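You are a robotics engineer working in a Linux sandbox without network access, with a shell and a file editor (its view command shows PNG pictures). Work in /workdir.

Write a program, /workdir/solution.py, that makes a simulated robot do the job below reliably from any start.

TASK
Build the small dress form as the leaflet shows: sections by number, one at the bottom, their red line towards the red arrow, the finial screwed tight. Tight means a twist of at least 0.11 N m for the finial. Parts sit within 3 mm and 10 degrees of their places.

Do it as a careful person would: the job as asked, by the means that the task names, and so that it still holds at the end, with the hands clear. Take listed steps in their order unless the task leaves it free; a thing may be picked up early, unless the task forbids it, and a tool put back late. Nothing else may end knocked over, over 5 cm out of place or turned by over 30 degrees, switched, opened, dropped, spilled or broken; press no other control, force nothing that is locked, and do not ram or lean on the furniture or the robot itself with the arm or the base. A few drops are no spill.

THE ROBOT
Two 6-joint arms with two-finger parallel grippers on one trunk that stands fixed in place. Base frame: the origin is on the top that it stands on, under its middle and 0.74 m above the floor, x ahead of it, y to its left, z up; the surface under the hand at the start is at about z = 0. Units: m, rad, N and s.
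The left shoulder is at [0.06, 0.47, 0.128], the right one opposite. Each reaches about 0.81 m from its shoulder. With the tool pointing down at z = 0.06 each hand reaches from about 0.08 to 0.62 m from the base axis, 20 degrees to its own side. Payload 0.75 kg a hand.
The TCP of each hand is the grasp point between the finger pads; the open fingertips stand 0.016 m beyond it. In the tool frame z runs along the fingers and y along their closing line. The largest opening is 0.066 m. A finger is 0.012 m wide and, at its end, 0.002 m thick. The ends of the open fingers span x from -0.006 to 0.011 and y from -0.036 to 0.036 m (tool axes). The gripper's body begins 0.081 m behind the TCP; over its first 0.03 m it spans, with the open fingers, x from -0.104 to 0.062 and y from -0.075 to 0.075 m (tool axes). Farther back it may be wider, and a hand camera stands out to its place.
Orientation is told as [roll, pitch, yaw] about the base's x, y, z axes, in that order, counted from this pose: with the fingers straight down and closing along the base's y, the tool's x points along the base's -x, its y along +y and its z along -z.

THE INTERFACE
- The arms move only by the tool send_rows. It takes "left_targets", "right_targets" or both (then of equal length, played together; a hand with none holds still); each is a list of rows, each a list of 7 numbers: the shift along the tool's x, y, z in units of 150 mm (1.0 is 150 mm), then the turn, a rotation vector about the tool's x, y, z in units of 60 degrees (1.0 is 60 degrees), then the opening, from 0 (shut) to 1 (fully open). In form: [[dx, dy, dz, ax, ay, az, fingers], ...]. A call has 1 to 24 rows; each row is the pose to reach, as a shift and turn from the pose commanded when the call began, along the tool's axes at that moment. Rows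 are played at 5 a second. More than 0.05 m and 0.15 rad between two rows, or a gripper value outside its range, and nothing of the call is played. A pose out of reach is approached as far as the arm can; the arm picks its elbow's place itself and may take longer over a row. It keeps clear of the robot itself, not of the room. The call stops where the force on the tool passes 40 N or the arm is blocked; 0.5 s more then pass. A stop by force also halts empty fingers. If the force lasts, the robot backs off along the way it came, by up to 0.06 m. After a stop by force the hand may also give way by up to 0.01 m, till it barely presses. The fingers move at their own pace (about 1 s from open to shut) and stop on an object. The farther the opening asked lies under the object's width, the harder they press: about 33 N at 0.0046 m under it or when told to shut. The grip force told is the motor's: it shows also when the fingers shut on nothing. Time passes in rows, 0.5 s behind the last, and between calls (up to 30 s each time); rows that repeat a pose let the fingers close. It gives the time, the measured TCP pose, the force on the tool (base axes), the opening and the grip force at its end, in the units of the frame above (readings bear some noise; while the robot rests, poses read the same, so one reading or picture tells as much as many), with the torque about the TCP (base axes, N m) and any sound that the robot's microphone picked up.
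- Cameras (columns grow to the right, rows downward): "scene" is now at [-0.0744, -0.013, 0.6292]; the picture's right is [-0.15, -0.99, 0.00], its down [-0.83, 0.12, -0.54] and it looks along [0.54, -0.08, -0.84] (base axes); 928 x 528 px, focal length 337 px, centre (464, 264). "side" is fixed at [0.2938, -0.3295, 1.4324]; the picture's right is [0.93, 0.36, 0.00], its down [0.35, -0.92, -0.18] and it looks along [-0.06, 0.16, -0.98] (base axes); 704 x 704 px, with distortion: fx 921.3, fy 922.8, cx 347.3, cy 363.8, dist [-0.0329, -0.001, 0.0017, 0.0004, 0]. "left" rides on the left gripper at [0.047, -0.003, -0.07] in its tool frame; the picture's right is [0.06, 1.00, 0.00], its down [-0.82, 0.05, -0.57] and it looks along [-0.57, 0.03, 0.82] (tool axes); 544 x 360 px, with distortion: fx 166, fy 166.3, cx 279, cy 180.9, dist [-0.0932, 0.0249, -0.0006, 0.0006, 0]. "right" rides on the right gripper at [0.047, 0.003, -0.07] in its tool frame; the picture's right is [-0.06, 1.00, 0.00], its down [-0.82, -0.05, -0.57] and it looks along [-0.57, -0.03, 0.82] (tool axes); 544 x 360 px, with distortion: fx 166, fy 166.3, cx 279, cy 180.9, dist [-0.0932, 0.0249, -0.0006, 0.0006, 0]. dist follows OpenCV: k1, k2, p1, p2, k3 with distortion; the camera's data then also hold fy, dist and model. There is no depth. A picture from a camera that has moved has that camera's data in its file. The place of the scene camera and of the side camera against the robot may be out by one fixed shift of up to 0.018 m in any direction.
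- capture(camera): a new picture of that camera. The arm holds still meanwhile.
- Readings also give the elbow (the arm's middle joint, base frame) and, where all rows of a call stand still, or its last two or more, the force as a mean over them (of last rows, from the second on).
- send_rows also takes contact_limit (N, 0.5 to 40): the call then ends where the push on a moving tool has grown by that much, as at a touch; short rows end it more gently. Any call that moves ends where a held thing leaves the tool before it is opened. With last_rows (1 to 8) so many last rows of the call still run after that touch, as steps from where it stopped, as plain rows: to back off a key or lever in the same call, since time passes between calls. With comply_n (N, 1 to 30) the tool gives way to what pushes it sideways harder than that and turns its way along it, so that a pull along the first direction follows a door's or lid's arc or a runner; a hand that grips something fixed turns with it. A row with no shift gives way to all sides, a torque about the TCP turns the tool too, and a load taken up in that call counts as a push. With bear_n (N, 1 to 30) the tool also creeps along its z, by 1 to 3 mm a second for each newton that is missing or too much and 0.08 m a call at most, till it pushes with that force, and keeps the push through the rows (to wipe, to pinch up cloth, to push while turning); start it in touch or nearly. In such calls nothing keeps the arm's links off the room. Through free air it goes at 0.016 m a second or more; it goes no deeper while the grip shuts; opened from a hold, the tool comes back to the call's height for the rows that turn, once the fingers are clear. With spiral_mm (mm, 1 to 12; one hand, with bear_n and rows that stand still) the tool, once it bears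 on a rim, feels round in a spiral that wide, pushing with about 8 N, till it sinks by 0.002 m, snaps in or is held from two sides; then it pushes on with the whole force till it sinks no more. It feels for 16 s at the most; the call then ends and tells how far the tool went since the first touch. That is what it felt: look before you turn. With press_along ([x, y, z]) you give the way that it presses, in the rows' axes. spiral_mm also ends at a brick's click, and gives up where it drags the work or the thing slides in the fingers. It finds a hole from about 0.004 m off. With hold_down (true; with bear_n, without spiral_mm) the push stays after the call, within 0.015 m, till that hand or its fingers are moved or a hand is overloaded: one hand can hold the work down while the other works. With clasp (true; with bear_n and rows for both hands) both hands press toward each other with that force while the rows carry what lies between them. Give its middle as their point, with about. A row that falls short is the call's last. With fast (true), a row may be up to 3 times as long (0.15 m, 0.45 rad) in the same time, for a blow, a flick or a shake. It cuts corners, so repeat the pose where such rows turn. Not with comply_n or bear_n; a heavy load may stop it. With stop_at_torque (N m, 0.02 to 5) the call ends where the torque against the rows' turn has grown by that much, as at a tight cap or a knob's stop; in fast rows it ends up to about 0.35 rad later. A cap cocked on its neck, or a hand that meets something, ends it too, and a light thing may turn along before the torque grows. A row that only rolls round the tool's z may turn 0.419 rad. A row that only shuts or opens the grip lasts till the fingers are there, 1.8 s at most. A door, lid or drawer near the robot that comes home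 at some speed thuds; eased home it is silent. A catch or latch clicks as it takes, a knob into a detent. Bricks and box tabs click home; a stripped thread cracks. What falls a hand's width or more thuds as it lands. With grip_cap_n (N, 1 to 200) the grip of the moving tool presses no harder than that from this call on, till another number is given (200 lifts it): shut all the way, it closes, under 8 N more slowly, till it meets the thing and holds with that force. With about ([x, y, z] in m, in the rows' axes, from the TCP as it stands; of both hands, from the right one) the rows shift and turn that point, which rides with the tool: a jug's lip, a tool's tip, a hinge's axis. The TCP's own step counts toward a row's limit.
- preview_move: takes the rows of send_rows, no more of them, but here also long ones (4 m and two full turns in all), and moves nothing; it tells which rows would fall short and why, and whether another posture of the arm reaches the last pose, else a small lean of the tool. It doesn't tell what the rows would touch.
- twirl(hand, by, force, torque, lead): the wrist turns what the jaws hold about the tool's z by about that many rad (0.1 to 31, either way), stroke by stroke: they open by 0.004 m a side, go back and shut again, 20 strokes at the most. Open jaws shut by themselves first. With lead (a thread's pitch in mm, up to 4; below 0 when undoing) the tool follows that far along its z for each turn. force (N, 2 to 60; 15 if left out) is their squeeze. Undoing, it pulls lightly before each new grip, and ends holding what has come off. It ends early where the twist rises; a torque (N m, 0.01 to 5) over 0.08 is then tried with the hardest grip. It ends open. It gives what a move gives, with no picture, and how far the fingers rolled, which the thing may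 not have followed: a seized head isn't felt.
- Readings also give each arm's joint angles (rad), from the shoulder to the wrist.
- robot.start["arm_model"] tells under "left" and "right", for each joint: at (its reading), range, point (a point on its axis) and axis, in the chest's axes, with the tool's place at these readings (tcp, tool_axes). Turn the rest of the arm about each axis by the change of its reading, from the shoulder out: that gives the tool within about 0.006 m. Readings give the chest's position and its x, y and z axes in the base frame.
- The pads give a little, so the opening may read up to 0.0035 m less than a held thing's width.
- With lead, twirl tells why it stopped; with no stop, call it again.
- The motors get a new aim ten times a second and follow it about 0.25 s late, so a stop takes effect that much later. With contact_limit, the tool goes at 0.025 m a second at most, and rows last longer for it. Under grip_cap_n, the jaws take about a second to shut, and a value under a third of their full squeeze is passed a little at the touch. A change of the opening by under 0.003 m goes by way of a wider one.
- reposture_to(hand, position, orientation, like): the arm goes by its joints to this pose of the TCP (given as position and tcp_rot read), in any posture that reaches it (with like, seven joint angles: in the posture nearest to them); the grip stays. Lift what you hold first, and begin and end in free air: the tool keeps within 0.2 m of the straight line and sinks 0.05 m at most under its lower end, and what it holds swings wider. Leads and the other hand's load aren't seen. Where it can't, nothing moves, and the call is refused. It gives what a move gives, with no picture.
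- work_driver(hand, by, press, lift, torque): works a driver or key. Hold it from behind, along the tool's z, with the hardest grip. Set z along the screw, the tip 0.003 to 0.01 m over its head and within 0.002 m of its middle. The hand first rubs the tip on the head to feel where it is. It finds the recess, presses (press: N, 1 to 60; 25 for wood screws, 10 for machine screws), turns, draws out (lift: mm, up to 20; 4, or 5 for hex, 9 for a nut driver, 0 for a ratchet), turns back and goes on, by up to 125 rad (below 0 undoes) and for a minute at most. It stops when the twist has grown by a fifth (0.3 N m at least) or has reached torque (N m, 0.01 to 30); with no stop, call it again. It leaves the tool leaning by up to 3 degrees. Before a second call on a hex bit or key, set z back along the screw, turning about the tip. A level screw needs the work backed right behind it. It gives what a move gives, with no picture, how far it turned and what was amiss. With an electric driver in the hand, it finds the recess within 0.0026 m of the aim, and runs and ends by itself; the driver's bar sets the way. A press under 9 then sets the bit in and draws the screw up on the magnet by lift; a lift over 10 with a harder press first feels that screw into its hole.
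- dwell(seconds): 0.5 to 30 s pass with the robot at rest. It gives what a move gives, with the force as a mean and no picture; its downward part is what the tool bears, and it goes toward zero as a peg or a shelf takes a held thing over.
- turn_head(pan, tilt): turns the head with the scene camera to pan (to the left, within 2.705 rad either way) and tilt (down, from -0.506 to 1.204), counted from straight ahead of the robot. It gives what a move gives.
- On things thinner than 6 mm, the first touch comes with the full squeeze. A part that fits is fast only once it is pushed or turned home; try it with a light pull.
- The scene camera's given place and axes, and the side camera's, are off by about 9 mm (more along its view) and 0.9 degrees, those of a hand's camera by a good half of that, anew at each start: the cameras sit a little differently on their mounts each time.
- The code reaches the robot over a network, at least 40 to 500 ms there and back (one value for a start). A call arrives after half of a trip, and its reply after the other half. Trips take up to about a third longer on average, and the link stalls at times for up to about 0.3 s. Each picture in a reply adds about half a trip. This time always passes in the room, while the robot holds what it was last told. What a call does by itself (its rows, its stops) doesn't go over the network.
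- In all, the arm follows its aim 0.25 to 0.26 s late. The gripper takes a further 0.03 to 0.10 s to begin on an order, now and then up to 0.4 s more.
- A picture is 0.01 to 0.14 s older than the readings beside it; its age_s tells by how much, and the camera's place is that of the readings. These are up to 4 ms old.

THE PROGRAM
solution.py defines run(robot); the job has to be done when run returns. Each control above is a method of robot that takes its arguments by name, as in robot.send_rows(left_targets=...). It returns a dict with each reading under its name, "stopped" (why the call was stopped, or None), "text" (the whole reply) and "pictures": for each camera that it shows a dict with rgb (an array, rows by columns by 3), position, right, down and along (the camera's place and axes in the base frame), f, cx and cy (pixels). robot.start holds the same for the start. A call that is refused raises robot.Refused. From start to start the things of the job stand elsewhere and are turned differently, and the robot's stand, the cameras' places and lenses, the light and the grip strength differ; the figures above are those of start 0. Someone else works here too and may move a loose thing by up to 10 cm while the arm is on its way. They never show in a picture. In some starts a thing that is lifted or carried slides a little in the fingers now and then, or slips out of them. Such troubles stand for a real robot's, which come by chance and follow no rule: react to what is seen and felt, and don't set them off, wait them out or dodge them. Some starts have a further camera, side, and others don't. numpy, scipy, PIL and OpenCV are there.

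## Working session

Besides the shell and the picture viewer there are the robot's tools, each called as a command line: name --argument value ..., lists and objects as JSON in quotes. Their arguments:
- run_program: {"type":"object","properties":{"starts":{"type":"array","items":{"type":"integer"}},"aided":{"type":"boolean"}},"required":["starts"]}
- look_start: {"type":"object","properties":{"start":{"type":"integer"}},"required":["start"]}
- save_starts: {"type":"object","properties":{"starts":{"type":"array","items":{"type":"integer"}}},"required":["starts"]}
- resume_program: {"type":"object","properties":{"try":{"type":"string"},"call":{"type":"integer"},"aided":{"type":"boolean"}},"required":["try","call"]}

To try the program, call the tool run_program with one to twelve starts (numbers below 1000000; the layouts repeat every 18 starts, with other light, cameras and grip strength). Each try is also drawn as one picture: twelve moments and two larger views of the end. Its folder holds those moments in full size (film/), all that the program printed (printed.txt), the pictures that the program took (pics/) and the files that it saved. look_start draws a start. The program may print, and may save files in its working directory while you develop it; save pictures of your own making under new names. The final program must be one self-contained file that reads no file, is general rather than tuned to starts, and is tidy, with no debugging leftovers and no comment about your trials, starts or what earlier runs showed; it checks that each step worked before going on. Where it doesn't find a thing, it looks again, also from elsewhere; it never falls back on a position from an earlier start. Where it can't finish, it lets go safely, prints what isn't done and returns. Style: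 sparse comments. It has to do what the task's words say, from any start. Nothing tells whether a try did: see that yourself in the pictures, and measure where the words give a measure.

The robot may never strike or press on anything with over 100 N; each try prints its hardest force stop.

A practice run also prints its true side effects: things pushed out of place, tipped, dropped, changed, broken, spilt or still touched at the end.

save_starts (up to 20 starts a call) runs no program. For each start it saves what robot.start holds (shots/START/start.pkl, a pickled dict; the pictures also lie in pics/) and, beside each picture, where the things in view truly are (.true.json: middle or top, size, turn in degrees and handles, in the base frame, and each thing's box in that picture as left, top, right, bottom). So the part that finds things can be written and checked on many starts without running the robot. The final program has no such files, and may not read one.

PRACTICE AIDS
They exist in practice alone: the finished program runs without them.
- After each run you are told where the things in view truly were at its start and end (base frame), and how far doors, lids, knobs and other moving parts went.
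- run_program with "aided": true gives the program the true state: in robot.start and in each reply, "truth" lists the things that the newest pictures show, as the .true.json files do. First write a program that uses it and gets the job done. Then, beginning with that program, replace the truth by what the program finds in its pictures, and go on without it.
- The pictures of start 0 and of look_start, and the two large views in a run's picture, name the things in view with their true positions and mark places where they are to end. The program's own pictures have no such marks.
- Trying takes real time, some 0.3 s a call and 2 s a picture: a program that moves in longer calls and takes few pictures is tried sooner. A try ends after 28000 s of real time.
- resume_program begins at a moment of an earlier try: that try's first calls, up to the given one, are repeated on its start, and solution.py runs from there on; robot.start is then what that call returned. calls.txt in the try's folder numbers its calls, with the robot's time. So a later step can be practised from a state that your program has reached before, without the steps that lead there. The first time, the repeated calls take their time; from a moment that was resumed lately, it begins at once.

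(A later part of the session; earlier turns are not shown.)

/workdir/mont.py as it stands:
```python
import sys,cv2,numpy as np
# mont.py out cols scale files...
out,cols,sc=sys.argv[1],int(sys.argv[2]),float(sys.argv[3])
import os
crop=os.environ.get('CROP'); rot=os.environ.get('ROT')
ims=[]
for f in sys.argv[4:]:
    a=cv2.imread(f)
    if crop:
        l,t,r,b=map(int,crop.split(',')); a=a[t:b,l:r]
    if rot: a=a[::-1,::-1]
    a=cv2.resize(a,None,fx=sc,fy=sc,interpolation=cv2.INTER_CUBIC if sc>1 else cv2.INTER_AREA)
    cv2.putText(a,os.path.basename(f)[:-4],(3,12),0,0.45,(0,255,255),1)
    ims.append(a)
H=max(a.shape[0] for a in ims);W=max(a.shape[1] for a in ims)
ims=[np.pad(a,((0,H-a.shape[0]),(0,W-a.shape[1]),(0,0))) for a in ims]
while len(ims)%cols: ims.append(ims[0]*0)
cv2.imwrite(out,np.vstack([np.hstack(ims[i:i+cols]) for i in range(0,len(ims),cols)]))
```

run_program --starts '[200,201,202,203,204,205,206,207,208,209,210,211]'

```text
start 200: the program ran to its end; ended at 1664 s after 732 calls; force stops 0; side effects: none; picture: runs/038_start200/film.png
truly, at the start (base frame, m): wooden spacer middle [0.455, -0.17, 0.029], turned -73.0 degrees; thigh section middle [0.325, -0.284, 0.02], turned 101.0 degrees; hip section middle [0.292, 0.159, 0.02], turned -56.0 degrees; belly section middle [0.344, -0.133, 0.02], turned -59.0 degrees; waist section middle [0.323, 0.303, 0.02], turned -1.0 degrees; rib section middle [0.225, -0.299, 0.02], turned 14.0 degrees; bust section middle [0.165, 0.272, 0.016], turned -179.0 degrees; shoulder section middle [0.201, -0.133, 0.02], turned 168.0 degrees; neck piece middle [0.258, 0.273, 0.018], turned -90.0 degrees; square pole middle [0.402, 0.16, 0.133], turned -90.0 degrees; finial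 middle [0.503, -0.323, 0.013], turned 88.0 degrees; form foot middle [0.282, 0.0, 0.026], turned -90.0 degrees; dress form kit board middle [0.332, 0.0, 0.022], turned -90.0 degrees; dress form leaflet middle [0.6, 0.028, 0.133], turned -86.0 degrees
truly, at the end (base frame, m): wooden spacer middle [0.282, 0.001, 0.063], turned 82.0 degrees; thigh section middle [0.283, 0.0, 0.094], turned -89.0 degrees; hip section middle [0.283, 0.0, 0.116], turned -90.0 degrees; belly section middle [0.282, 0.0, 0.138], turned -90.0 degrees; waist section middle [0.28, 0.0, 0.16], turned -90.0 degrees; rib section middle [0.277, 0.001, 0.181], turned -89.0 degrees; bust section middle [0.277, 0.001, 0.203], turned -90.0 degrees; shoulder section middle [0.281, 0.001, 0.225], turned -89.0 degrees; neck piece middle [0.281, 0.001, 0.245], turned -59.0 degrees; square pole middle [0.282, 0.0, 0.143], turned -90.0 degrees; finial middle [0.273, -0.158, 0.025], turned -105.0 degrees
Trying again: the right arm stopped short (stopped in row 1 (right hand): the held thing left the tool; the commanded pose is now the measured one).
Trying again: the finial does not come down on the board.
Trying again: the finial could not be gripped.
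Trying again: the finial is not to be found.
Trying again: the finial could not be gripped.
Trying again: the finial has slipped in the fingers.
Trying again: the finial has slipped in the fingers.
Stopped because it went wrong too often. Not done: fitting the finial, tightening the finial.

start 201: the program ran to its end; ended at 1175 s after 528 calls; force stops 0; side effects: none; picture: runs/038_start201/film.png
truly, at the start (base frame, m): wooden spacer middle [0.345, -0.291, 0.029], turned -141.0 degrees; thigh section middle [0.381, -0.203, 0.02], turned 120.0 degrees; hip section middle [0.307, 0.157, 0.02], turned -131.0 degrees; belly section middle [0.437, -0.092, 0.02], turned 69.0 degrees; waist section middle [0.483, 0.303, 0.018], turned -175.0 degrees; rib section middle [0.238, -0.262, 0.02], turned -164.0 degrees; bust section middle [0.242, 0.327, 0.02], turned 26.0 degrees; shoulder section middle [0.255, -0.163, 0.02], turned -38.0 degrees; neck piece middle [0.167, 0.031, 0.009], turned 3.0 degrees; square pole middle [0.402, 0.16, 0.133], turned -90.0 degrees; finial middle [0.412, -0.455, 0.014], turned 0.0 degrees; form foot middle [0.282, 0.0, 0.026], turned -90.0 degrees; dress form kit board middle [0.332, 0.0, 0.022], turned -90.0 degrees; dress form leaflet middle [0.606, -0.071, 0.133], turned -91.0 degrees
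truly, at the end (base frame, m): wooden spacer middle [0.282, 0.0, 0.063], turned -174.0 degrees; thigh section middle [0.284, 0.0, 0.094], turned -94.0 degrees; hip section middle [0.284, 0.0, 0.116], turned -94.0 degrees; belly section middle [0.282, 0.0, 0.138], turned -92.0 degrees; waist section middle [0.28, 0.0, 0.16], turned -94.0 degrees; rib section middle [0.277, 0.001, 0.181], turned -94.0 degrees; bust section middle [0.277, 0.0, 0.203], turned -93.0 degrees; shoulder section middle [0.281, 0.0, 0.225], turned -95.0 degrees; neck piece middle [0.281, 0.0, 0.245], turned 62.0 degrees; square pole middle [0.282, 0.0, 0.143], turned -94.0 degrees; finial middle [0.282, 0.0, 0.272], turned -147.0 degrees
The dress form is built and its finial is tight.

start 202: the program ran to its end; ended at 1026 s after 429 calls; force stops 0; side effects: none; picture: runs/038_start202/film.png
truly, at the start (base frame, m): wooden spacer middle [0.25, -0.413, 0.029], turned -22.0 degrees; thigh section middle [0.391, -0.229, 0.02], turned -99.0 degrees; hip section middle [0.242, 0.184, 0.02], turned 10.0 degrees; belly section middle [0.403, -0.038, 0.02], turned -68.0 degrees; waist section middle [0.386, 0.248, 0.02], turned -96.0 degrees; rib section middle [0.254, -0.277, 0.02], turned 22.0 degrees; bust section middle [0.347, 0.39, 0.02], turned 21.0 degrees; shoulder section middle [0.22, -0.163, 0.02], turned 154.0 degrees; neck piece middle [0.43, 0.387, 0.018], turned -21.0 degrees; square pole middle [0.402, 0.16, 0.133], turned -90.0 degrees; finial middle [0.493, -0.321, 0.014], turned 90.0 degrees; form foot middle [0.282, 0.0, 0.026], turned -90.0 degrees; dress form kit board middle [0.332, 0.0, 0.022], turned -90.0 degrees; dress form leaflet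 middle [0.607, -0.019, 0.133], turned -94.0 degrees
truly, at the end (base frame, m): wooden spacer middle [0.283, 0.001, 0.063], turned -54.0 degrees; thigh section middle [0.284, 0.0, 0.094], turned -94.0 degrees; hip section middle [0.284, 0.0, 0.116], turned -94.0 degrees; belly section middle [0.282, 0.0, 0.138], turned -94.0 degrees; waist section middle [0.28, 0.0, 0.16], turned -94.0 degrees; rib section middle [0.277, 0.0, 0.181], turned -94.0 degrees; bust section middle [0.278, 0.0, 0.203], turned -95.0 degrees; shoulder section middle [0.281, 0.0, 0.225], turned -94.0 degrees; neck piece middle [0.282, 0.0, 0.245], turned -39.0 degrees; square pole middle [0.282, 0.0, 0.143], turned -92.0 degrees; finial middle [0.282, 0.0, 0.272], turned 114.0 degrees
The dress form is built and its finial is tight.

start 203: the program ran to its end; ended at 512 s after 229 calls; force stops 0; side effects: none; picture: runs/038_start203/film.png
truly, at the start (base frame, m): wooden spacer middle [0.052, -0.248, 0.02], turned -120.0 degrees; thigh section middle [0.483, -0.318, 0.018], turned -175.0 degrees; hip section middle [0.283, 0.199, 0.02], turned -153.0 degrees; belly section middle [0.426, -0.191, 0.02], turned 73.0 degrees; waist section middle [0.397, 0.264, 0.02], turned -35.0 degrees; rib section middle [0.32, -0.305, 0.02], turned -130.0 degrees; bust section middle [0.25, 0.342, 0.02], turned 55.0 degrees; shoulder section middle [0.262, -0.155, 0.02], turned -80.0 degrees; neck piece middle [0.446, 0.333, 0.018], turned 32.0 degrees; square pole middle [0.402, 0.16, 0.133], turned -90.0 degrees; finial middle [0.415, -0.415, 0.025], turned 149.0 degrees; form foot middle [0.282, 0.0, 0.026], turned -90.0 degrees; dress form kit board middle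 [0.332, 0.0, 0.022], turned -90.0 degrees; dress form leaflet middle [0.614, 0.038, 0.133], turned -89.0 degrees
truly, at the end (base frame, m): wooden spacer middle [0.052, -0.248, 0.02], turned -120.0 degrees; thigh section middle [0.445, -0.387, 0.016], turned -125.0 degrees; hip section middle [0.21, 0.115, 0.02], turned -159.0 degrees; belly section middle [0.367, -0.283, 0.02], turned 75.0 degrees; waist section middle [0.322, 0.17, 0.02], turned -33.0 degrees; rib section middle [0.264, -0.401, 0.02], turned -128.0 degrees; bust section middle [0.174, 0.243, 0.02], turned 57.0 degrees; shoulder section middle [0.201, -0.253, 0.02], turned -78.0 degrees; neck piece middle [0.369, 0.24, 0.018], turned 34.0 degrees; square pole middle [0.24, -0.225, 0.02], turned 102.0 degrees; finial middle [0.365, -0.507, 0.025], turned 152.0 degrees
Trying again: the pole is not in its place.
Trying again: the pole is not to be found.
Trying again: the pole is not to be found.
Trying again: the pole is not to be found.
Trying again: the pole is not to be found.
Trying again: the pole is not to be found.
Stopped because it went wrong too often. Not done: fitting the pole, fitting the spacer, fitting the section 1, fitting the section 2, fitting the section 3, fitting the section 4, fitting the section 5, fitting the section 6, fitting the section 7, fitting the neck piece, fitting the finial, tightening the finial.

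start 204: the program ran to its end; ended at 1265 s after 568 calls; force stops 0; side effects: none; picture: runs/038_start204/film.png
truly, at the start (base frame, m): wooden spacer middle [0.448, -0.203, 0.015], turned 87.0 degrees; thigh section middle [0.322, -0.172, 0.02], turned 65.0 degrees; hip section middle [0.237, 0.193, 0.02], turned 101.0 degrees; belly section middle [0.38, -0.045, 0.02], turned -156.0 degrees; waist section middle [0.338, 0.426, 0.02], turned -5.0 degrees; rib section middle [0.237, -0.312, 0.02], turned 51.0 degrees; bust section middle [0.131, 0.33, 0.018], turned 41.0 degrees; shoulder section middle [0.215, -0.149, 0.02], turned 83.0 degrees; neck piece middle [0.416, 0.382, 0.018], turned 102.0 degrees; square pole middle [0.352, 0.21, 0.133], turned -90.0 degrees; finial middle [0.336, -0.411, 0.013], turned 176.0 degrees; dress form leaflet middle [0.54, 0.121, 0.133], turned -91.0 degrees; dress form kit board middle [0.282, 0.05, 0.022], turned -90.0 degrees; form foot middle [0.232, 0.05, 0.026], turned -90.0 degrees
truly, at the end (base frame, m): wooden spacer middle [0.232, 0.05, 0.063], turned 94.0 degrees; thigh section middle [0.234, 0.05, 0.094], turned -93.0 degrees; hip section middle [0.234, 0.05, 0.116], turned -93.0 degrees; belly section middle [0.232, 0.05, 0.138], turned -93.0 degrees; waist section middle [0.23, 0.05, 0.16], turned -94.0 degrees; rib section middle [0.227, 0.05, 0.181], turned -92.0 degrees; bust section middle [0.227, 0.05, 0.203], turned -94.0 degrees; shoulder section middle [0.231, 0.05, 0.225], turned -93.0 degrees; neck piece middle [0.231, 0.05, 0.245], turned -38.0 degrees; square pole middle [0.232, 0.05, 0.143], turned -93.0 degrees; finial middle [0.231, 0.05, 0.272], turned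 162.0 degrees
Trying again: the fingers do not get round the section 1.
The dress form is built and its finial is tight.

start 205: the program ran to its end; ended at 1069 s after 481 calls; force stops 0; side effects: none; picture: runs/038_start205/film.png
truly, at the start (base frame, m): wooden spacer middle [0.098, -0.121, 0.02], turned 4.0 degrees; thigh section middle [0.379, -0.399, 0.02], turned 4.0 degrees; hip section middle [0.245, 0.119, 0.02], turned -174.0 degrees; belly section middle [0.373, -0.188, 0.02], turned 177.0 degrees; waist section middle [0.359, 0.214, 0.02], turned -124.0 degrees; rib section middle [0.168, -0.371, 0.02], turned 12.0 degrees; bust section middle [0.261, 0.26, 0.02], turned 118.0 degrees; shoulder section middle [0.241, -0.263, 0.02], turned -133.0 degrees; neck piece middle [0.319, 0.371, 0.018], turned -28.0 degrees; square pole middle [0.352, 0.11, 0.133], turned -90.0 degrees; finial middle [0.218, -0.576, 0.016], turned -74.0 degrees; dress form kit board middle [0.282, -0.05, 0.022], turned -90.0 degrees; form foot middle [0.232, -0.05, 0.026], turned -90.0 degrees; dress form leaflet middle [0.542, -0.055, 0.133], turned -89.0 degrees
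truly, at the end (base frame, m): wooden spacer middle [0.232, -0.05, 0.063], turned -69.0 degrees; thigh section middle [0.234, -0.05, 0.094], turned -91.0 degrees; hip section middle [0.234, -0.05, 0.116], turned -92.0 degrees; belly section middle [0.232, -0.05, 0.138], turned -91.0 degrees; waist section middle [0.23, -0.05, 0.16], turned -92.0 degrees; rib section middle [0.227, -0.05, 0.181], turned -93.0 degrees; bust section middle [0.228, -0.05, 0.203], turned -95.0 degrees; shoulder section middle [0.231, -0.05, 0.225], turned -92.0 degrees; neck piece middle [0.232, -0.051, 0.245], turned -31.0 degrees; square pole middle [0.232, -0.05, 0.143], turned -91.0 degrees; finial middle [0.232, -0.05, 0.272], turned 149.0 degrees
The dress form is built and its finial is tight.

start 206: the program ran to its end; ended at 1209 s after 515 calls; force stops 0; side effects: none; picture: runs/038_start206/film.png
truly, at the start (base frame, m): wooden spacer middle [0.201, -0.324, 0.029], turned 134.0 degrees; thigh section middle [0.355, -0.205, 0.02], turned 125.0 degrees; hip section middle [0.214, 0.233, 0.02], turned 115.0 degrees; belly section middle [0.349, -0.107, 0.02], turned 173.0 degrees; waist section middle [0.411, 0.461, 0.02], turned -82.0 degrees; rib section middle [0.257, -0.234, 0.02], turned -105.0 degrees; bust section middle [0.206, 0.386, 0.02], turned -168.0 degrees; shoulder section middle [0.197, -0.064, 0.02], turned -176.0 degrees; neck piece middle [0.352, 0.269, 0.018], turned -51.0 degrees; square pole middle [0.402, 0.21, 0.133], turned -90.0 degrees; finial middle [0.349, -0.311, 0.025], turned 42.0 degrees; form foot middle [0.282, 0.05, 0.026], turned -90.0 degrees; dress form kit board middle [0.332, 0.05, 0.022], turned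 -90.0 degrees; dress form leaflet middle [0.62, -0.019, 0.133], turned -91.0 degrees
truly, at the end (base frame, m): wooden spacer middle [0.282, 0.05, 0.063], turned 73.0 degrees; thigh section middle [0.284, 0.05, 0.094], turned -93.0 degrees; hip section middle [0.284, 0.05, 0.116], turned -92.0 degrees; belly section middle [0.282, 0.05, 0.138], turned -93.0 degrees; waist section middle [0.28, 0.05, 0.16], turned -93.0 degrees; rib section middle [0.277, 0.05, 0.181], turned -93.0 degrees; bust section middle [0.277, 0.05, 0.203], turned -94.0 degrees; shoulder section middle [0.281, 0.05, 0.225], turned -93.0 degrees; neck piece middle [0.281, 0.05, 0.245], turned -37.0 degrees; square pole middle [0.282, 0.05, 0.143], turned -93.0 degrees; finial middle [0.282, 0.05, 0.272], turned -172.0 degrees
Trying again: the right arm stopped short (stopped in row 5 (right hand): the held thing left the tool; the commanded pose is now the measured one).
The dress form is built and its finial is tight.

start 207: the program ran to its end; ended at 1054 s after 472 calls; force stops 0; side effects: none; picture: runs/038_start207/film.png
truly, at the start (base frame, m): wooden spacer middle [0.169, -0.123, 0.02], turned 146.0 degrees; thigh section middle [0.327, -0.295, 0.02], turned 19.0 degrees; hip section middle [0.204, 0.172, 0.02], turned 21.0 degrees; belly section middle [0.39, -0.184, 0.02], turned 115.0 degrees; waist section middle [0.42, 0.26, 0.02], turned -118.0 degrees; rib section middle [0.176, -0.359, 0.017], turned 79.0 degrees; bust section middle [0.187, 0.32, 0.019], turned 7.0 degrees; shoulder section middle [0.195, -0.222, 0.02], turned -14.0 degrees; neck piece middle [0.456, 0.182, 0.018], turned 160.0 degrees; square pole middle [0.402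, 0.16, 0.133], turned -90.0 degrees; finial middle [0.344, -0.397, 0.025], turned -15.0 degrees; form foot middle [0.282, 0.0, 0.026], turned -90.0 degrees; dress form kit board middle [0.332, 0.0, 0.022], turned -90.0 degrees; dress form leaflet middle [0.594, 0.053, 0.133], turned -90.0 degrees
truly, at the end (base frame, m): wooden spacer middle [0.282, 0.0, 0.063], turned 70.0 degrees; thigh section middle [0.284, 0.0, 0.094], turned -94.0 degrees; hip section middle [0.284, 0.0, 0.116], turned -94.0 degrees; belly section middle [0.282, 0.0, 0.138], turned -94.0 degrees; waist section middle [0.28, 0.0, 0.16], turned -94.0 degrees; rib section middle [0.277, 0.0, 0.181], turned -93.0 degrees; bust section middle [0.278, 0.0, 0.203], turned -95.0 degrees; shoulder section middle [0.282, 0.0, 0.225], turned -94.0 degrees; neck piece middle [0.282, 0.0, 0.245], turned 127.0 degrees; square pole middle [0.282, 0.0, 0.143], turned -93.0 degrees; finial middle [0.282, 0.0, 0.272], turned -31.0 degrees
The dress form is built and its finial is tight.

start 208: the program ran to its end; ended at 1205 s after 492 calls; force stops 0; side effects: none; picture: runs/038_start208/film.png
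truly, at the start (base frame, m): wooden spacer middle [0.389, -0.416, 0.015], turned 4.0 degrees; thigh section middle [0.487, -0.288, 0.017], turned -136.0 degrees; hip section middle [0.234, 0.183, 0.02], turned -166.0 degrees; belly section middle [0.393, -0.163, 0.02], turned 18.0 degrees; waist section middle [0.434, 0.324, 0.02], turned 46.0 degrees; rib section middle [0.267, -0.259, 0.02], turned -7.0 degrees; bust section middle [0.261, 0.346, 0.02], turned -10.0 degrees; shoulder section middle [0.262, -0.105, 0.02], turned -80.0 degrees; neck piece middle [0.223, 0.416, 0.018], turned 166.0 degrees; square pole middle [0.402, 0.21, 0.133], turned -90.0 degrees; finial middle [0.341, -0.326, 0.025], turned -7.0 degrees; form foot middle [0.282, 0.05, 0.026], turned -90.0 degrees; dress form kit board middle [0.332, 0.05, 0.022], turned -90.0 degrees; dress form leaflet middle [0.605, 0.077, 0.133], turned -89.0 degrees
truly, at the end (base frame, m): wooden spacer middle [0.282, 0.05, 0.063], turned -6.0 degrees; thigh section middle [0.283, 0.05, 0.094], turned -92.0 degrees; hip section middle [0.283, 0.05, 0.116], turned -92.0 degrees; belly section middle [0.282, 0.05, 0.138], turned -92.0 degrees; waist section middle [0.28, 0.05, 0.16], turned -92.0 degrees; rib section middle [0.276, 0.051, 0.181], turned -94.0 degrees; bust section middle [0.277, 0.051, 0.203], turned -95.0 degrees; shoulder section middle [0.28, 0.05, 0.225], turned -94.0 degrees; neck piece middle [0.281, 0.05, 0.245], turned -13.0 degrees; square pole middle [0.281, 0.05, 0.143], turned -93.0 degrees; finial middle [0.281, 0.05, 0.272], turned -39.0 degrees
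The dress form is built and its finial is tight.

start 209: the program ran to its end; ended at 1283 s after 582 calls; force stops 0; side effects: none; picture: runs/038_start209/film.png
truly, at the start (base frame, m): wooden spacer middle [0.548, -0.35, 0.02], turned 58.0 degrees; thigh section middle [0.406, -0.227, 0.02], turned -76.0 degrees; hip section middle [0.161, 0.134, 0.016], turned 127.0 degrees; belly section middle [0.421, -0.083, 0.02], turned 170.0 degrees; waist section middle [0.346, 0.371, 0.02], turned -96.0 degrees; rib section middle [0.196, -0.271, 0.02], turned 4.0 degrees; bust section middle [0.233, 0.349, 0.02], turned 167.0 degrees; shoulder section middle [0.198, -0.124, 0.02], turned 155.0 degrees; neck piece middle [0.464, 0.325, 0.018], turned 115.0 degrees; square pole middle [0.402, 0.16, 0.133], turned -90.0 degrees; finial middle [0.344, -0.37, 0.025], turned -19.0 degrees; form foot middle [0.282, 0.0, 0.026], turned -90.0 degrees; dress form kit board middle [0.332, 0.0, 0.022], turned -90.0 degrees; dress form leaflet middle [0.618, 0.029, 0.133], turned -86.0 degrees
truly, at the end (base frame, m): wooden spacer middle [0.282, 0.0, 0.063], turned 29.0 degrees; thigh section middle [0.284, 0.0, 0.094], turned -90.0 degrees; hip section middle [0.284, 0.0, 0.116], turned -90.0 degrees; belly section middle [0.282, 0.0, 0.138], turned -90.0 degrees; waist section middle [0.28, 0.0, 0.16], turned -90.0 degrees; rib section middle [0.277, -0.001, 0.181], turned -90.0 degrees; bust section middle [0.277, 0.0, 0.203], turned -91.0 degrees; shoulder section middle [0.281, -0.001, 0.225], turned -89.0 degrees; neck piece middle [0.464, 0.325, 0.018], turned 115.0 degrees; square pole middle [0.282, 0.0, 0.143], turned -90.0 degrees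; finial middle [0.344, -0.37, 0.025], turned -18.0 degrees
Trying again: the right arm stopped short (stopped in row 8 (right hand): the held thing left the tool; the commanded pose is now the measured one).
The section 6 is no longer seen in its place.
The section 5 is no longer seen in its place.
The section 4 is no longer seen in its place.
The section 3 is no longer seen in its place.
The section 2 is no longer seen in its place.
The section 1 is no longer seen in its place.
The spacer is no longer seen in its place.
Trying again: the spacer is not to be found.
Trying again: the spacer is not to be found.
Trying again: the spacer is not to be found.
Trying again: the spacer is not to be found.
Trying again: the spacer is not to be found.
Stopped because it went wrong too often. Not done: fitting the spacer, fitting the section 1, fitting the section 2, fitting the section 3, fitting the section 4, fitting the section 5, fitting the section 6, fitting the section 7, fitting the neck piece, fitting the finial, tightening the finial.

start 210: the program ran to its end; ended at 1066 s after 489 calls; force stops 0; side effects: none; picture: runs/038_start210/film.png
truly, at the start (base frame, m): wooden spacer middle [0.326, -0.491, 0.02], turned -1.0 degrees; thigh section middle [0.379, -0.266, 0.02], turned -50.0 degrees; hip section middle [0.327, 0.149, 0.02], turned 117.0 degrees; belly section middle [0.365, -0.142, 0.02], turned -89.0 degrees; waist section middle [0.378, 0.35, 0.02], turned 159.0 degrees; rib section middle [0.198, -0.332, 0.02], turned 16.0 degrees; bust section middle [0.21, 0.334, 0.02], turned 112.0 degrees; shoulder section middle [0.249, -0.207, 0.02], turned 95.0 degrees; neck piece middle [0.23, 0.158, 0.018], turned -137.0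 degrees; square pole middle [0.402, 0.16, 0.133], turned -90.0 degrees; finial middle [0.491, -0.363, 0.014], turned 92.0 degrees; form foot middle [0.282, 0.0, 0.026], turned -90.0 degrees; dress form kit board middle [0.332, 0.0, 0.022], turned -90.0 degrees; dress form leaflet middle [0.604, -0.063, 0.133], turned -85.0 degrees
truly, at the end (base frame, m): wooden spacer middle [0.282, 0.0, 0.063], turned -6.0 degrees; thigh section middle [0.284, 0.0, 0.094], turned -94.0 degrees; hip section middle [0.283, 0.0, 0.116], turned -94.0 degrees; belly section middle [0.282, 0.0, 0.138], turned -94.0 degrees; waist section middle [0.28, 0.0, 0.16], turned -94.0 degrees; rib section middle [0.277, 0.001, 0.181], turned -94.0 degrees; bust section middle [0.277, 0.001, 0.203], turned -95.0 degrees; shoulder section middle [0.281, 0.0, 0.225], turned -93.0 degrees; neck piece middle [0.282, 0.0, 0.245], turned 129.0 degrees; square pole middle [0.282, 0.0, 0.143], turned -93.0 degrees; finial middle [0.281, 0.0, 0.272], turned 114.0 degrees
The dress form is built and its finial is tight.

start 211: the program ran to its end; ended at 1102 s after 479 calls; force stops 0; side effects: none; picture: runs/038_start211/film.png
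truly, at the start (base frame, m): wooden spacer middle [0.469, -0.13, 0.029], turned 74.0 degrees; thigh section middle [0.338, -0.255, 0.02], turned 73.0 degrees; hip section middle [0.248, 0.194, 0.02], turned -147.0 degrees; belly section middle [0.362, -0.15, 0.02], turned 74.0 degrees; waist section middle [0.46, 0.349, 0.02], turned -26.0 degrees; rib section middle [0.198, -0.36, 0.02], turned 127.0 degrees; bust section middle [0.307, 0.304, 0.02], turned -150.0 degrees; shoulder section middle [0.217, -0.18, 0.02], turned 51.0 degrees; neck piece middle [0.208, 0.365, 0.018], turned 171.0 degrees; square pole middle [0.402, 0.16, 0.133], turned -90.0 degrees; finial middle [0.466, -0.396, 0.025], turned -143.0 degrees; form foot middle [0.282, 0.0, 0.026], turned -90.0 degrees; dress form kit board middle [0.332, 0.0, 0.022], turned -90.0 degrees; dress form leaflet middle [0.615, 0.031, 0.133], turned -88.0 degrees
truly, at the end (base frame, m): wooden spacer middle [0.282, 0.0, 0.063], turned -139.0 degrees; thigh section middle [0.284, 0.0, 0.094], turned -93.0 degrees; hip section middle [0.284, 0.0, 0.116], turned -94.0 degrees; belly section middle [0.282, 0.0, 0.138], turned -93.0 degrees; waist section middle [0.28, 0.0, 0.16], turned -93.0 degrees; rib section middle [0.277, 0.0, 0.181], turned -93.0 degrees; bust section middle [0.277, 0.0, 0.203], turned -94.0 degrees; shoulder section middle [0.281, 0.0, 0.225], turned -93.0 degrees; neck piece middle [0.282, 0.0, 0.245], turned 18.0 degrees; square pole middle [0.282, 0.0, 0.143], turned -94.0 degrees; finial middle [0.282, 0.0, 0.272], turned 35.0 degrees
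The dress form is built and its finial is tight.
```

```bash
cd /workdir; ls runs/038_start203 runs/038_start203/pics | head -100; sed -n 1,75p runs/038_start203/calls.txt | cut -c1-260
```

```text
runs/038_start203:
calls.txt
film
film.png
pics
printed.txt
solution.py

runs/038_start203/pics:
000_left.json
000_left.png
000_right.json
000_right.png
000_scene.json
000_scene.png
000_side.json
000_side.png
002_scene.json
002_scene.png
006_scene.json
006_scene.png
009_right.json
009_right.png
013_right.json
013_right.png
016_right.json
016_right.png
019_right.json
019_right.png
021_right.json
021_right.png
024_right.json
024_right.png
028_left.json
028_left.png
032_left.json
032_left.png
035_left.json
035_left.png
038_left.json
038_left.png
040_left.json
040_left.png
043_left.json
043_left.png
047_left.json
047_left.png
055_left.json
055_left.png
057_scene.json
057_scene.png
060_left.json
060_left.png
061_scene.json
061_scene.png
075_left.json
075_left.png
078_scene.json
078_scene.png
081_right.json
081_right.png
083_scene.json
083_scene.png
084_scene.json
084_scene.png
086_scene.json
086_scene.png
089_scene.json
089_scene.png
092_left.json
092_left.png
094_left.json
094_left.png
096_left.json
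096_left.png
098_left.json
098_left.png
100_left.json
100_left.png
103_scene.json
103_scene.png
106_right.json
106_right.png
108_right.json
108_right.png
110_right.json
110_right.png
113_right.json
113_right.png
115_right.json
115_right.png
116_scene.json
116_scene.png
119_right.json
119_right.png
121_scene.json
121_scene.png
122_scene.json
122_scene.png
124_scene.json
1 1.3 s turn_head
2 1.5 s capture
3 6.0 s send_rows
4 10.0 s send_rows
5 10.2 s capture
6 34.0 s send_rows
7 34.2 s capture
8 40.2 s send_rows
9 42.3 s send_rows
10 42.5 s capture
11 47.3 s send_rows
12 47.5 s capture
13 52.8 s send_rows
14 53.0 s capture
15 55.9 s send_rows
16 56.1 s capture
17 58.8 s send_rows
18 59.0 s capture
19 63.4 s send_rows
20 69.0 s send_rows
21 69.2 s capture
22 75.1 s send_rows
23 77.2 s send_rows
24 77.3 s capture
25 82.3 s send_rows
26 82.4 s capture
27 87.7 s send_rows
28 87.9 s capture
29 90.7 s send_rows
30 90.9 s capture
31 93.6 s send_rows
32 93.8 s capture
33 95.0 s preview_move
34 99.3 s send_rows
35 99.5 s capture
36 101.4 s send_rows
37 103.5 s send_rows
38 105.2 s send_rows
39 106.9 s send_rows
40 109.2 s send_rows
41 110.7 s send_rows
42 110.9 s capture
43 111.3 s capture
44 127.1 s send_rows
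45 127.3 s capture
46 127.7 s capture
47 140.8 s send_rows
48 143.3 s send_rows
49 145.9 s send_rows
50 148.4 s send_rows
51 150.9 s send_rows
52 153.6 s send_rows
53 155.5 s send_rows
54 157.4 s send_rows
55 158.9 s send_rows
56 162.9 s send_rows
57 163.1 s capture
58 167.9 s send_rows
59 168.1 s capture
60 191.5 s send_rows
61 191.7 s capture
62 195.0 s send_rows
63 195.1 s capture
64 196.5 s capture
65 199.2 s turn_head
66 199.4 s capture
67 221.2 s turn_head
68 221.5 s capture
69 243.8 s send_rows
70 244.0 s capture
71 246.8 s send_rows
72 247.0 s capture
73 249.8 s send_rows
74 250.0 s capture
75 253.1 s send_rows
```

View /workdir/runs/038_start203/film.png

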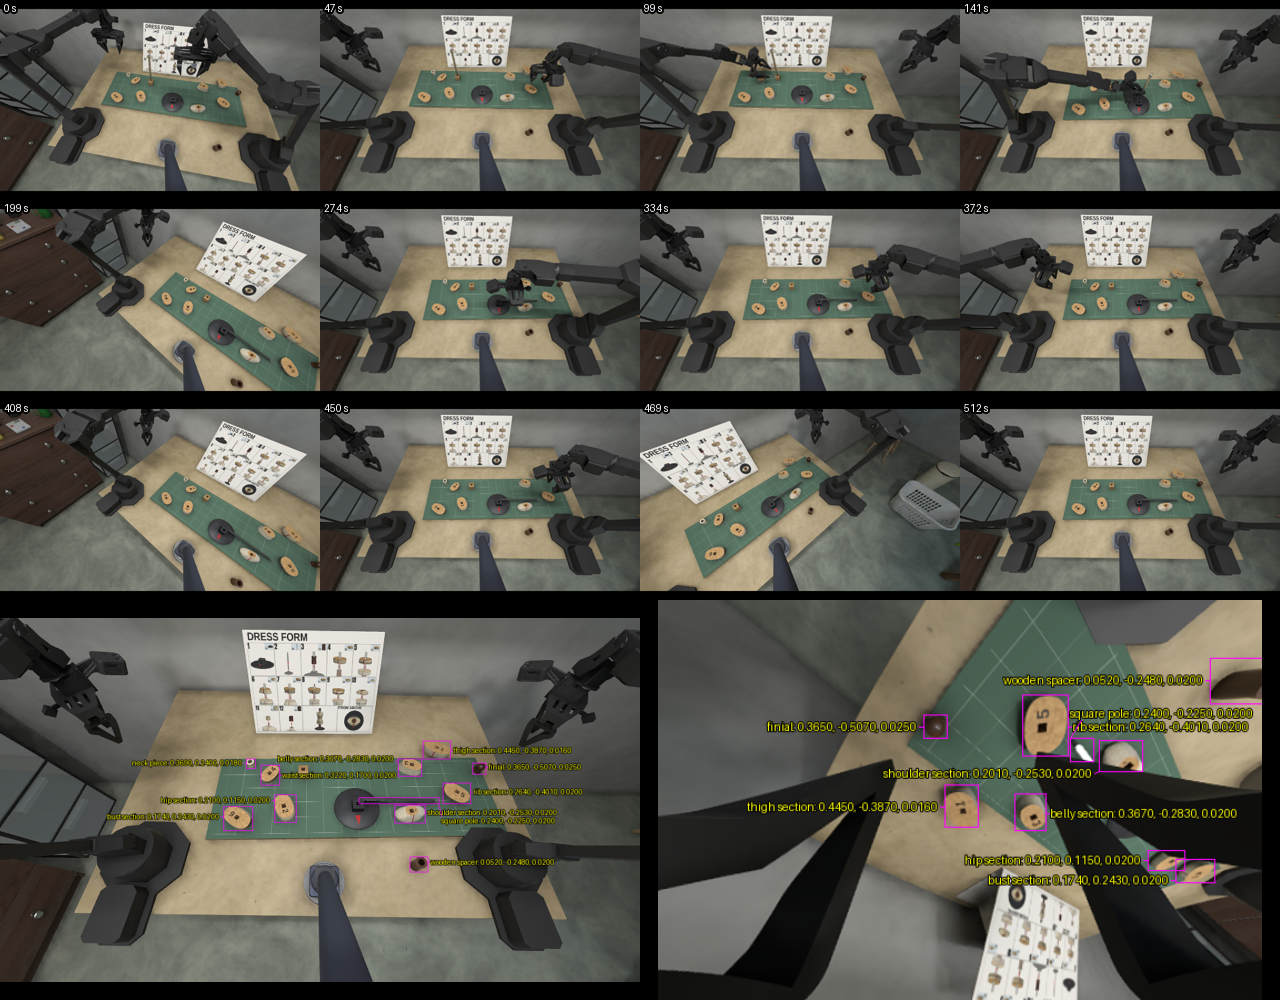

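```bash
cd /workdir && P=runs/038_start203/pics; python3 mont.py a203 2 1 $P/047_left.png $P/055_left.png $P/060_left.png $P/075_left.png; python3 mont.py b203 2 1 $P/006_scene.png $P/057_scene.png $P/061_scene.png $P/078_scene.png; ls v | tail -5; for f in 047_left 055_left 060_left; do cat $P/$f.json | tr -d '\n ' | cut -c1-400; echo; done
```

```text
b.png
c.png
m0.png
m1.png
m2.png
{"position":[0.3976,0.2983,0.0795],"right":[0.9987,0.0441,-0.0233],"down":[0.0234,-0.002,0.9997],"along":[0.0441,-0.999,-0.003],"f":166.0,"cx":279.0,"cy":180.9,"fy":166.3,"dist":[-0.0932,0.0249,-0.0006,0.0006,0],"model":"radial","age_s":0.043}

{"position":[0.2827,0.0897,0.14],"right":[0.9989,0.0451,-0.0102],"down":[0.0106,-0.0059,0.9999],"along":[0.0451,-0.999,-0.0064],"f":166.0,"cx":279.0,"cy":180.9,"fy":166.3,"dist":[-0.0932,0.0249,-0.0006,0.0006,0],"model":"radial","age_s":0.046}

{"position":[0.2354,-0.011,0.0996],"right":[0.999,0.0412,-0.0164],"down":[0.0069,0.2193,0.9757],"along":[0.0439,-0.9747,0.2188],"f":166.0,"cx":279.0,"cy":180.9,"fy":166.3,"dist":[-0.0932,0.0249,-0.0006,0.0006,0],"model":"radial","age_s":0.032}
Traceback (most recent call last):
  File "/workdir/mont.py", line 18, in <module>
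    cv2.imwrite(out,np.vstack([np.hstack(ims[i:i+cols]) for i in range(0,len(ims),cols)]))
    ~~~~~~~~~~~^^^^^^^^^^^^^^^^^^^^^^^^^^^^^^^^^^^^^^^^^^^^^^^^^^^^^^^^^^^^^^^^^^^^^^^^^^^
cv2.error: OpenCV(4.12.0) /io/opencv/modules/imgcodecs/src/loadsave.cpp:1051: error: (-2:Unspecified error) could not find a writer for the specified extension in function 'imwrite_'

Traceback (most recent call last):
  File "/workdir/mont.py", line 18, in <module>
    cv2.imwrite(out,np.vstack([np.hstack(ims[i:i+cols]) for i in range(0,len(ims),cols)]))
    ~~~~~~~~~~~^^^^^^^^^^^^^^^^^^^^^^^^^^^^^^^^^^^^^^^^^^^^^^^^^^^^^^^^^^^^^^^^^^^^^^^^^^^
cv2.error: OpenCV(4.12.0) /io/opencv/modules/imgcodecs/src/loadsave.cpp:1051: error: (-2:Unspecified error) could not find a writer for the specified extension in function 'imwrite_'
```

View /workdir/v/a203.png

```text
The path /workdir/v/a203.png does not exist. Please provide a valid path.
```

View /workdir/v/b203.png

```text
The path /workdir/v/b203.png does not exist. Please provide a valid path.
```

```bash
cd /workdir && P=runs/038_start203/pics; python3 mont.py v/a203.png 2 1 $P/047_left.png $P/055_left.png $P/060_left.png $P/075_left.png; python3 mont.py v/b203.png 2 1 $P/006_scene.png $P/057_scene.png $P/061_scene.png $P/078_scene.png
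```

```text
(no output)
```

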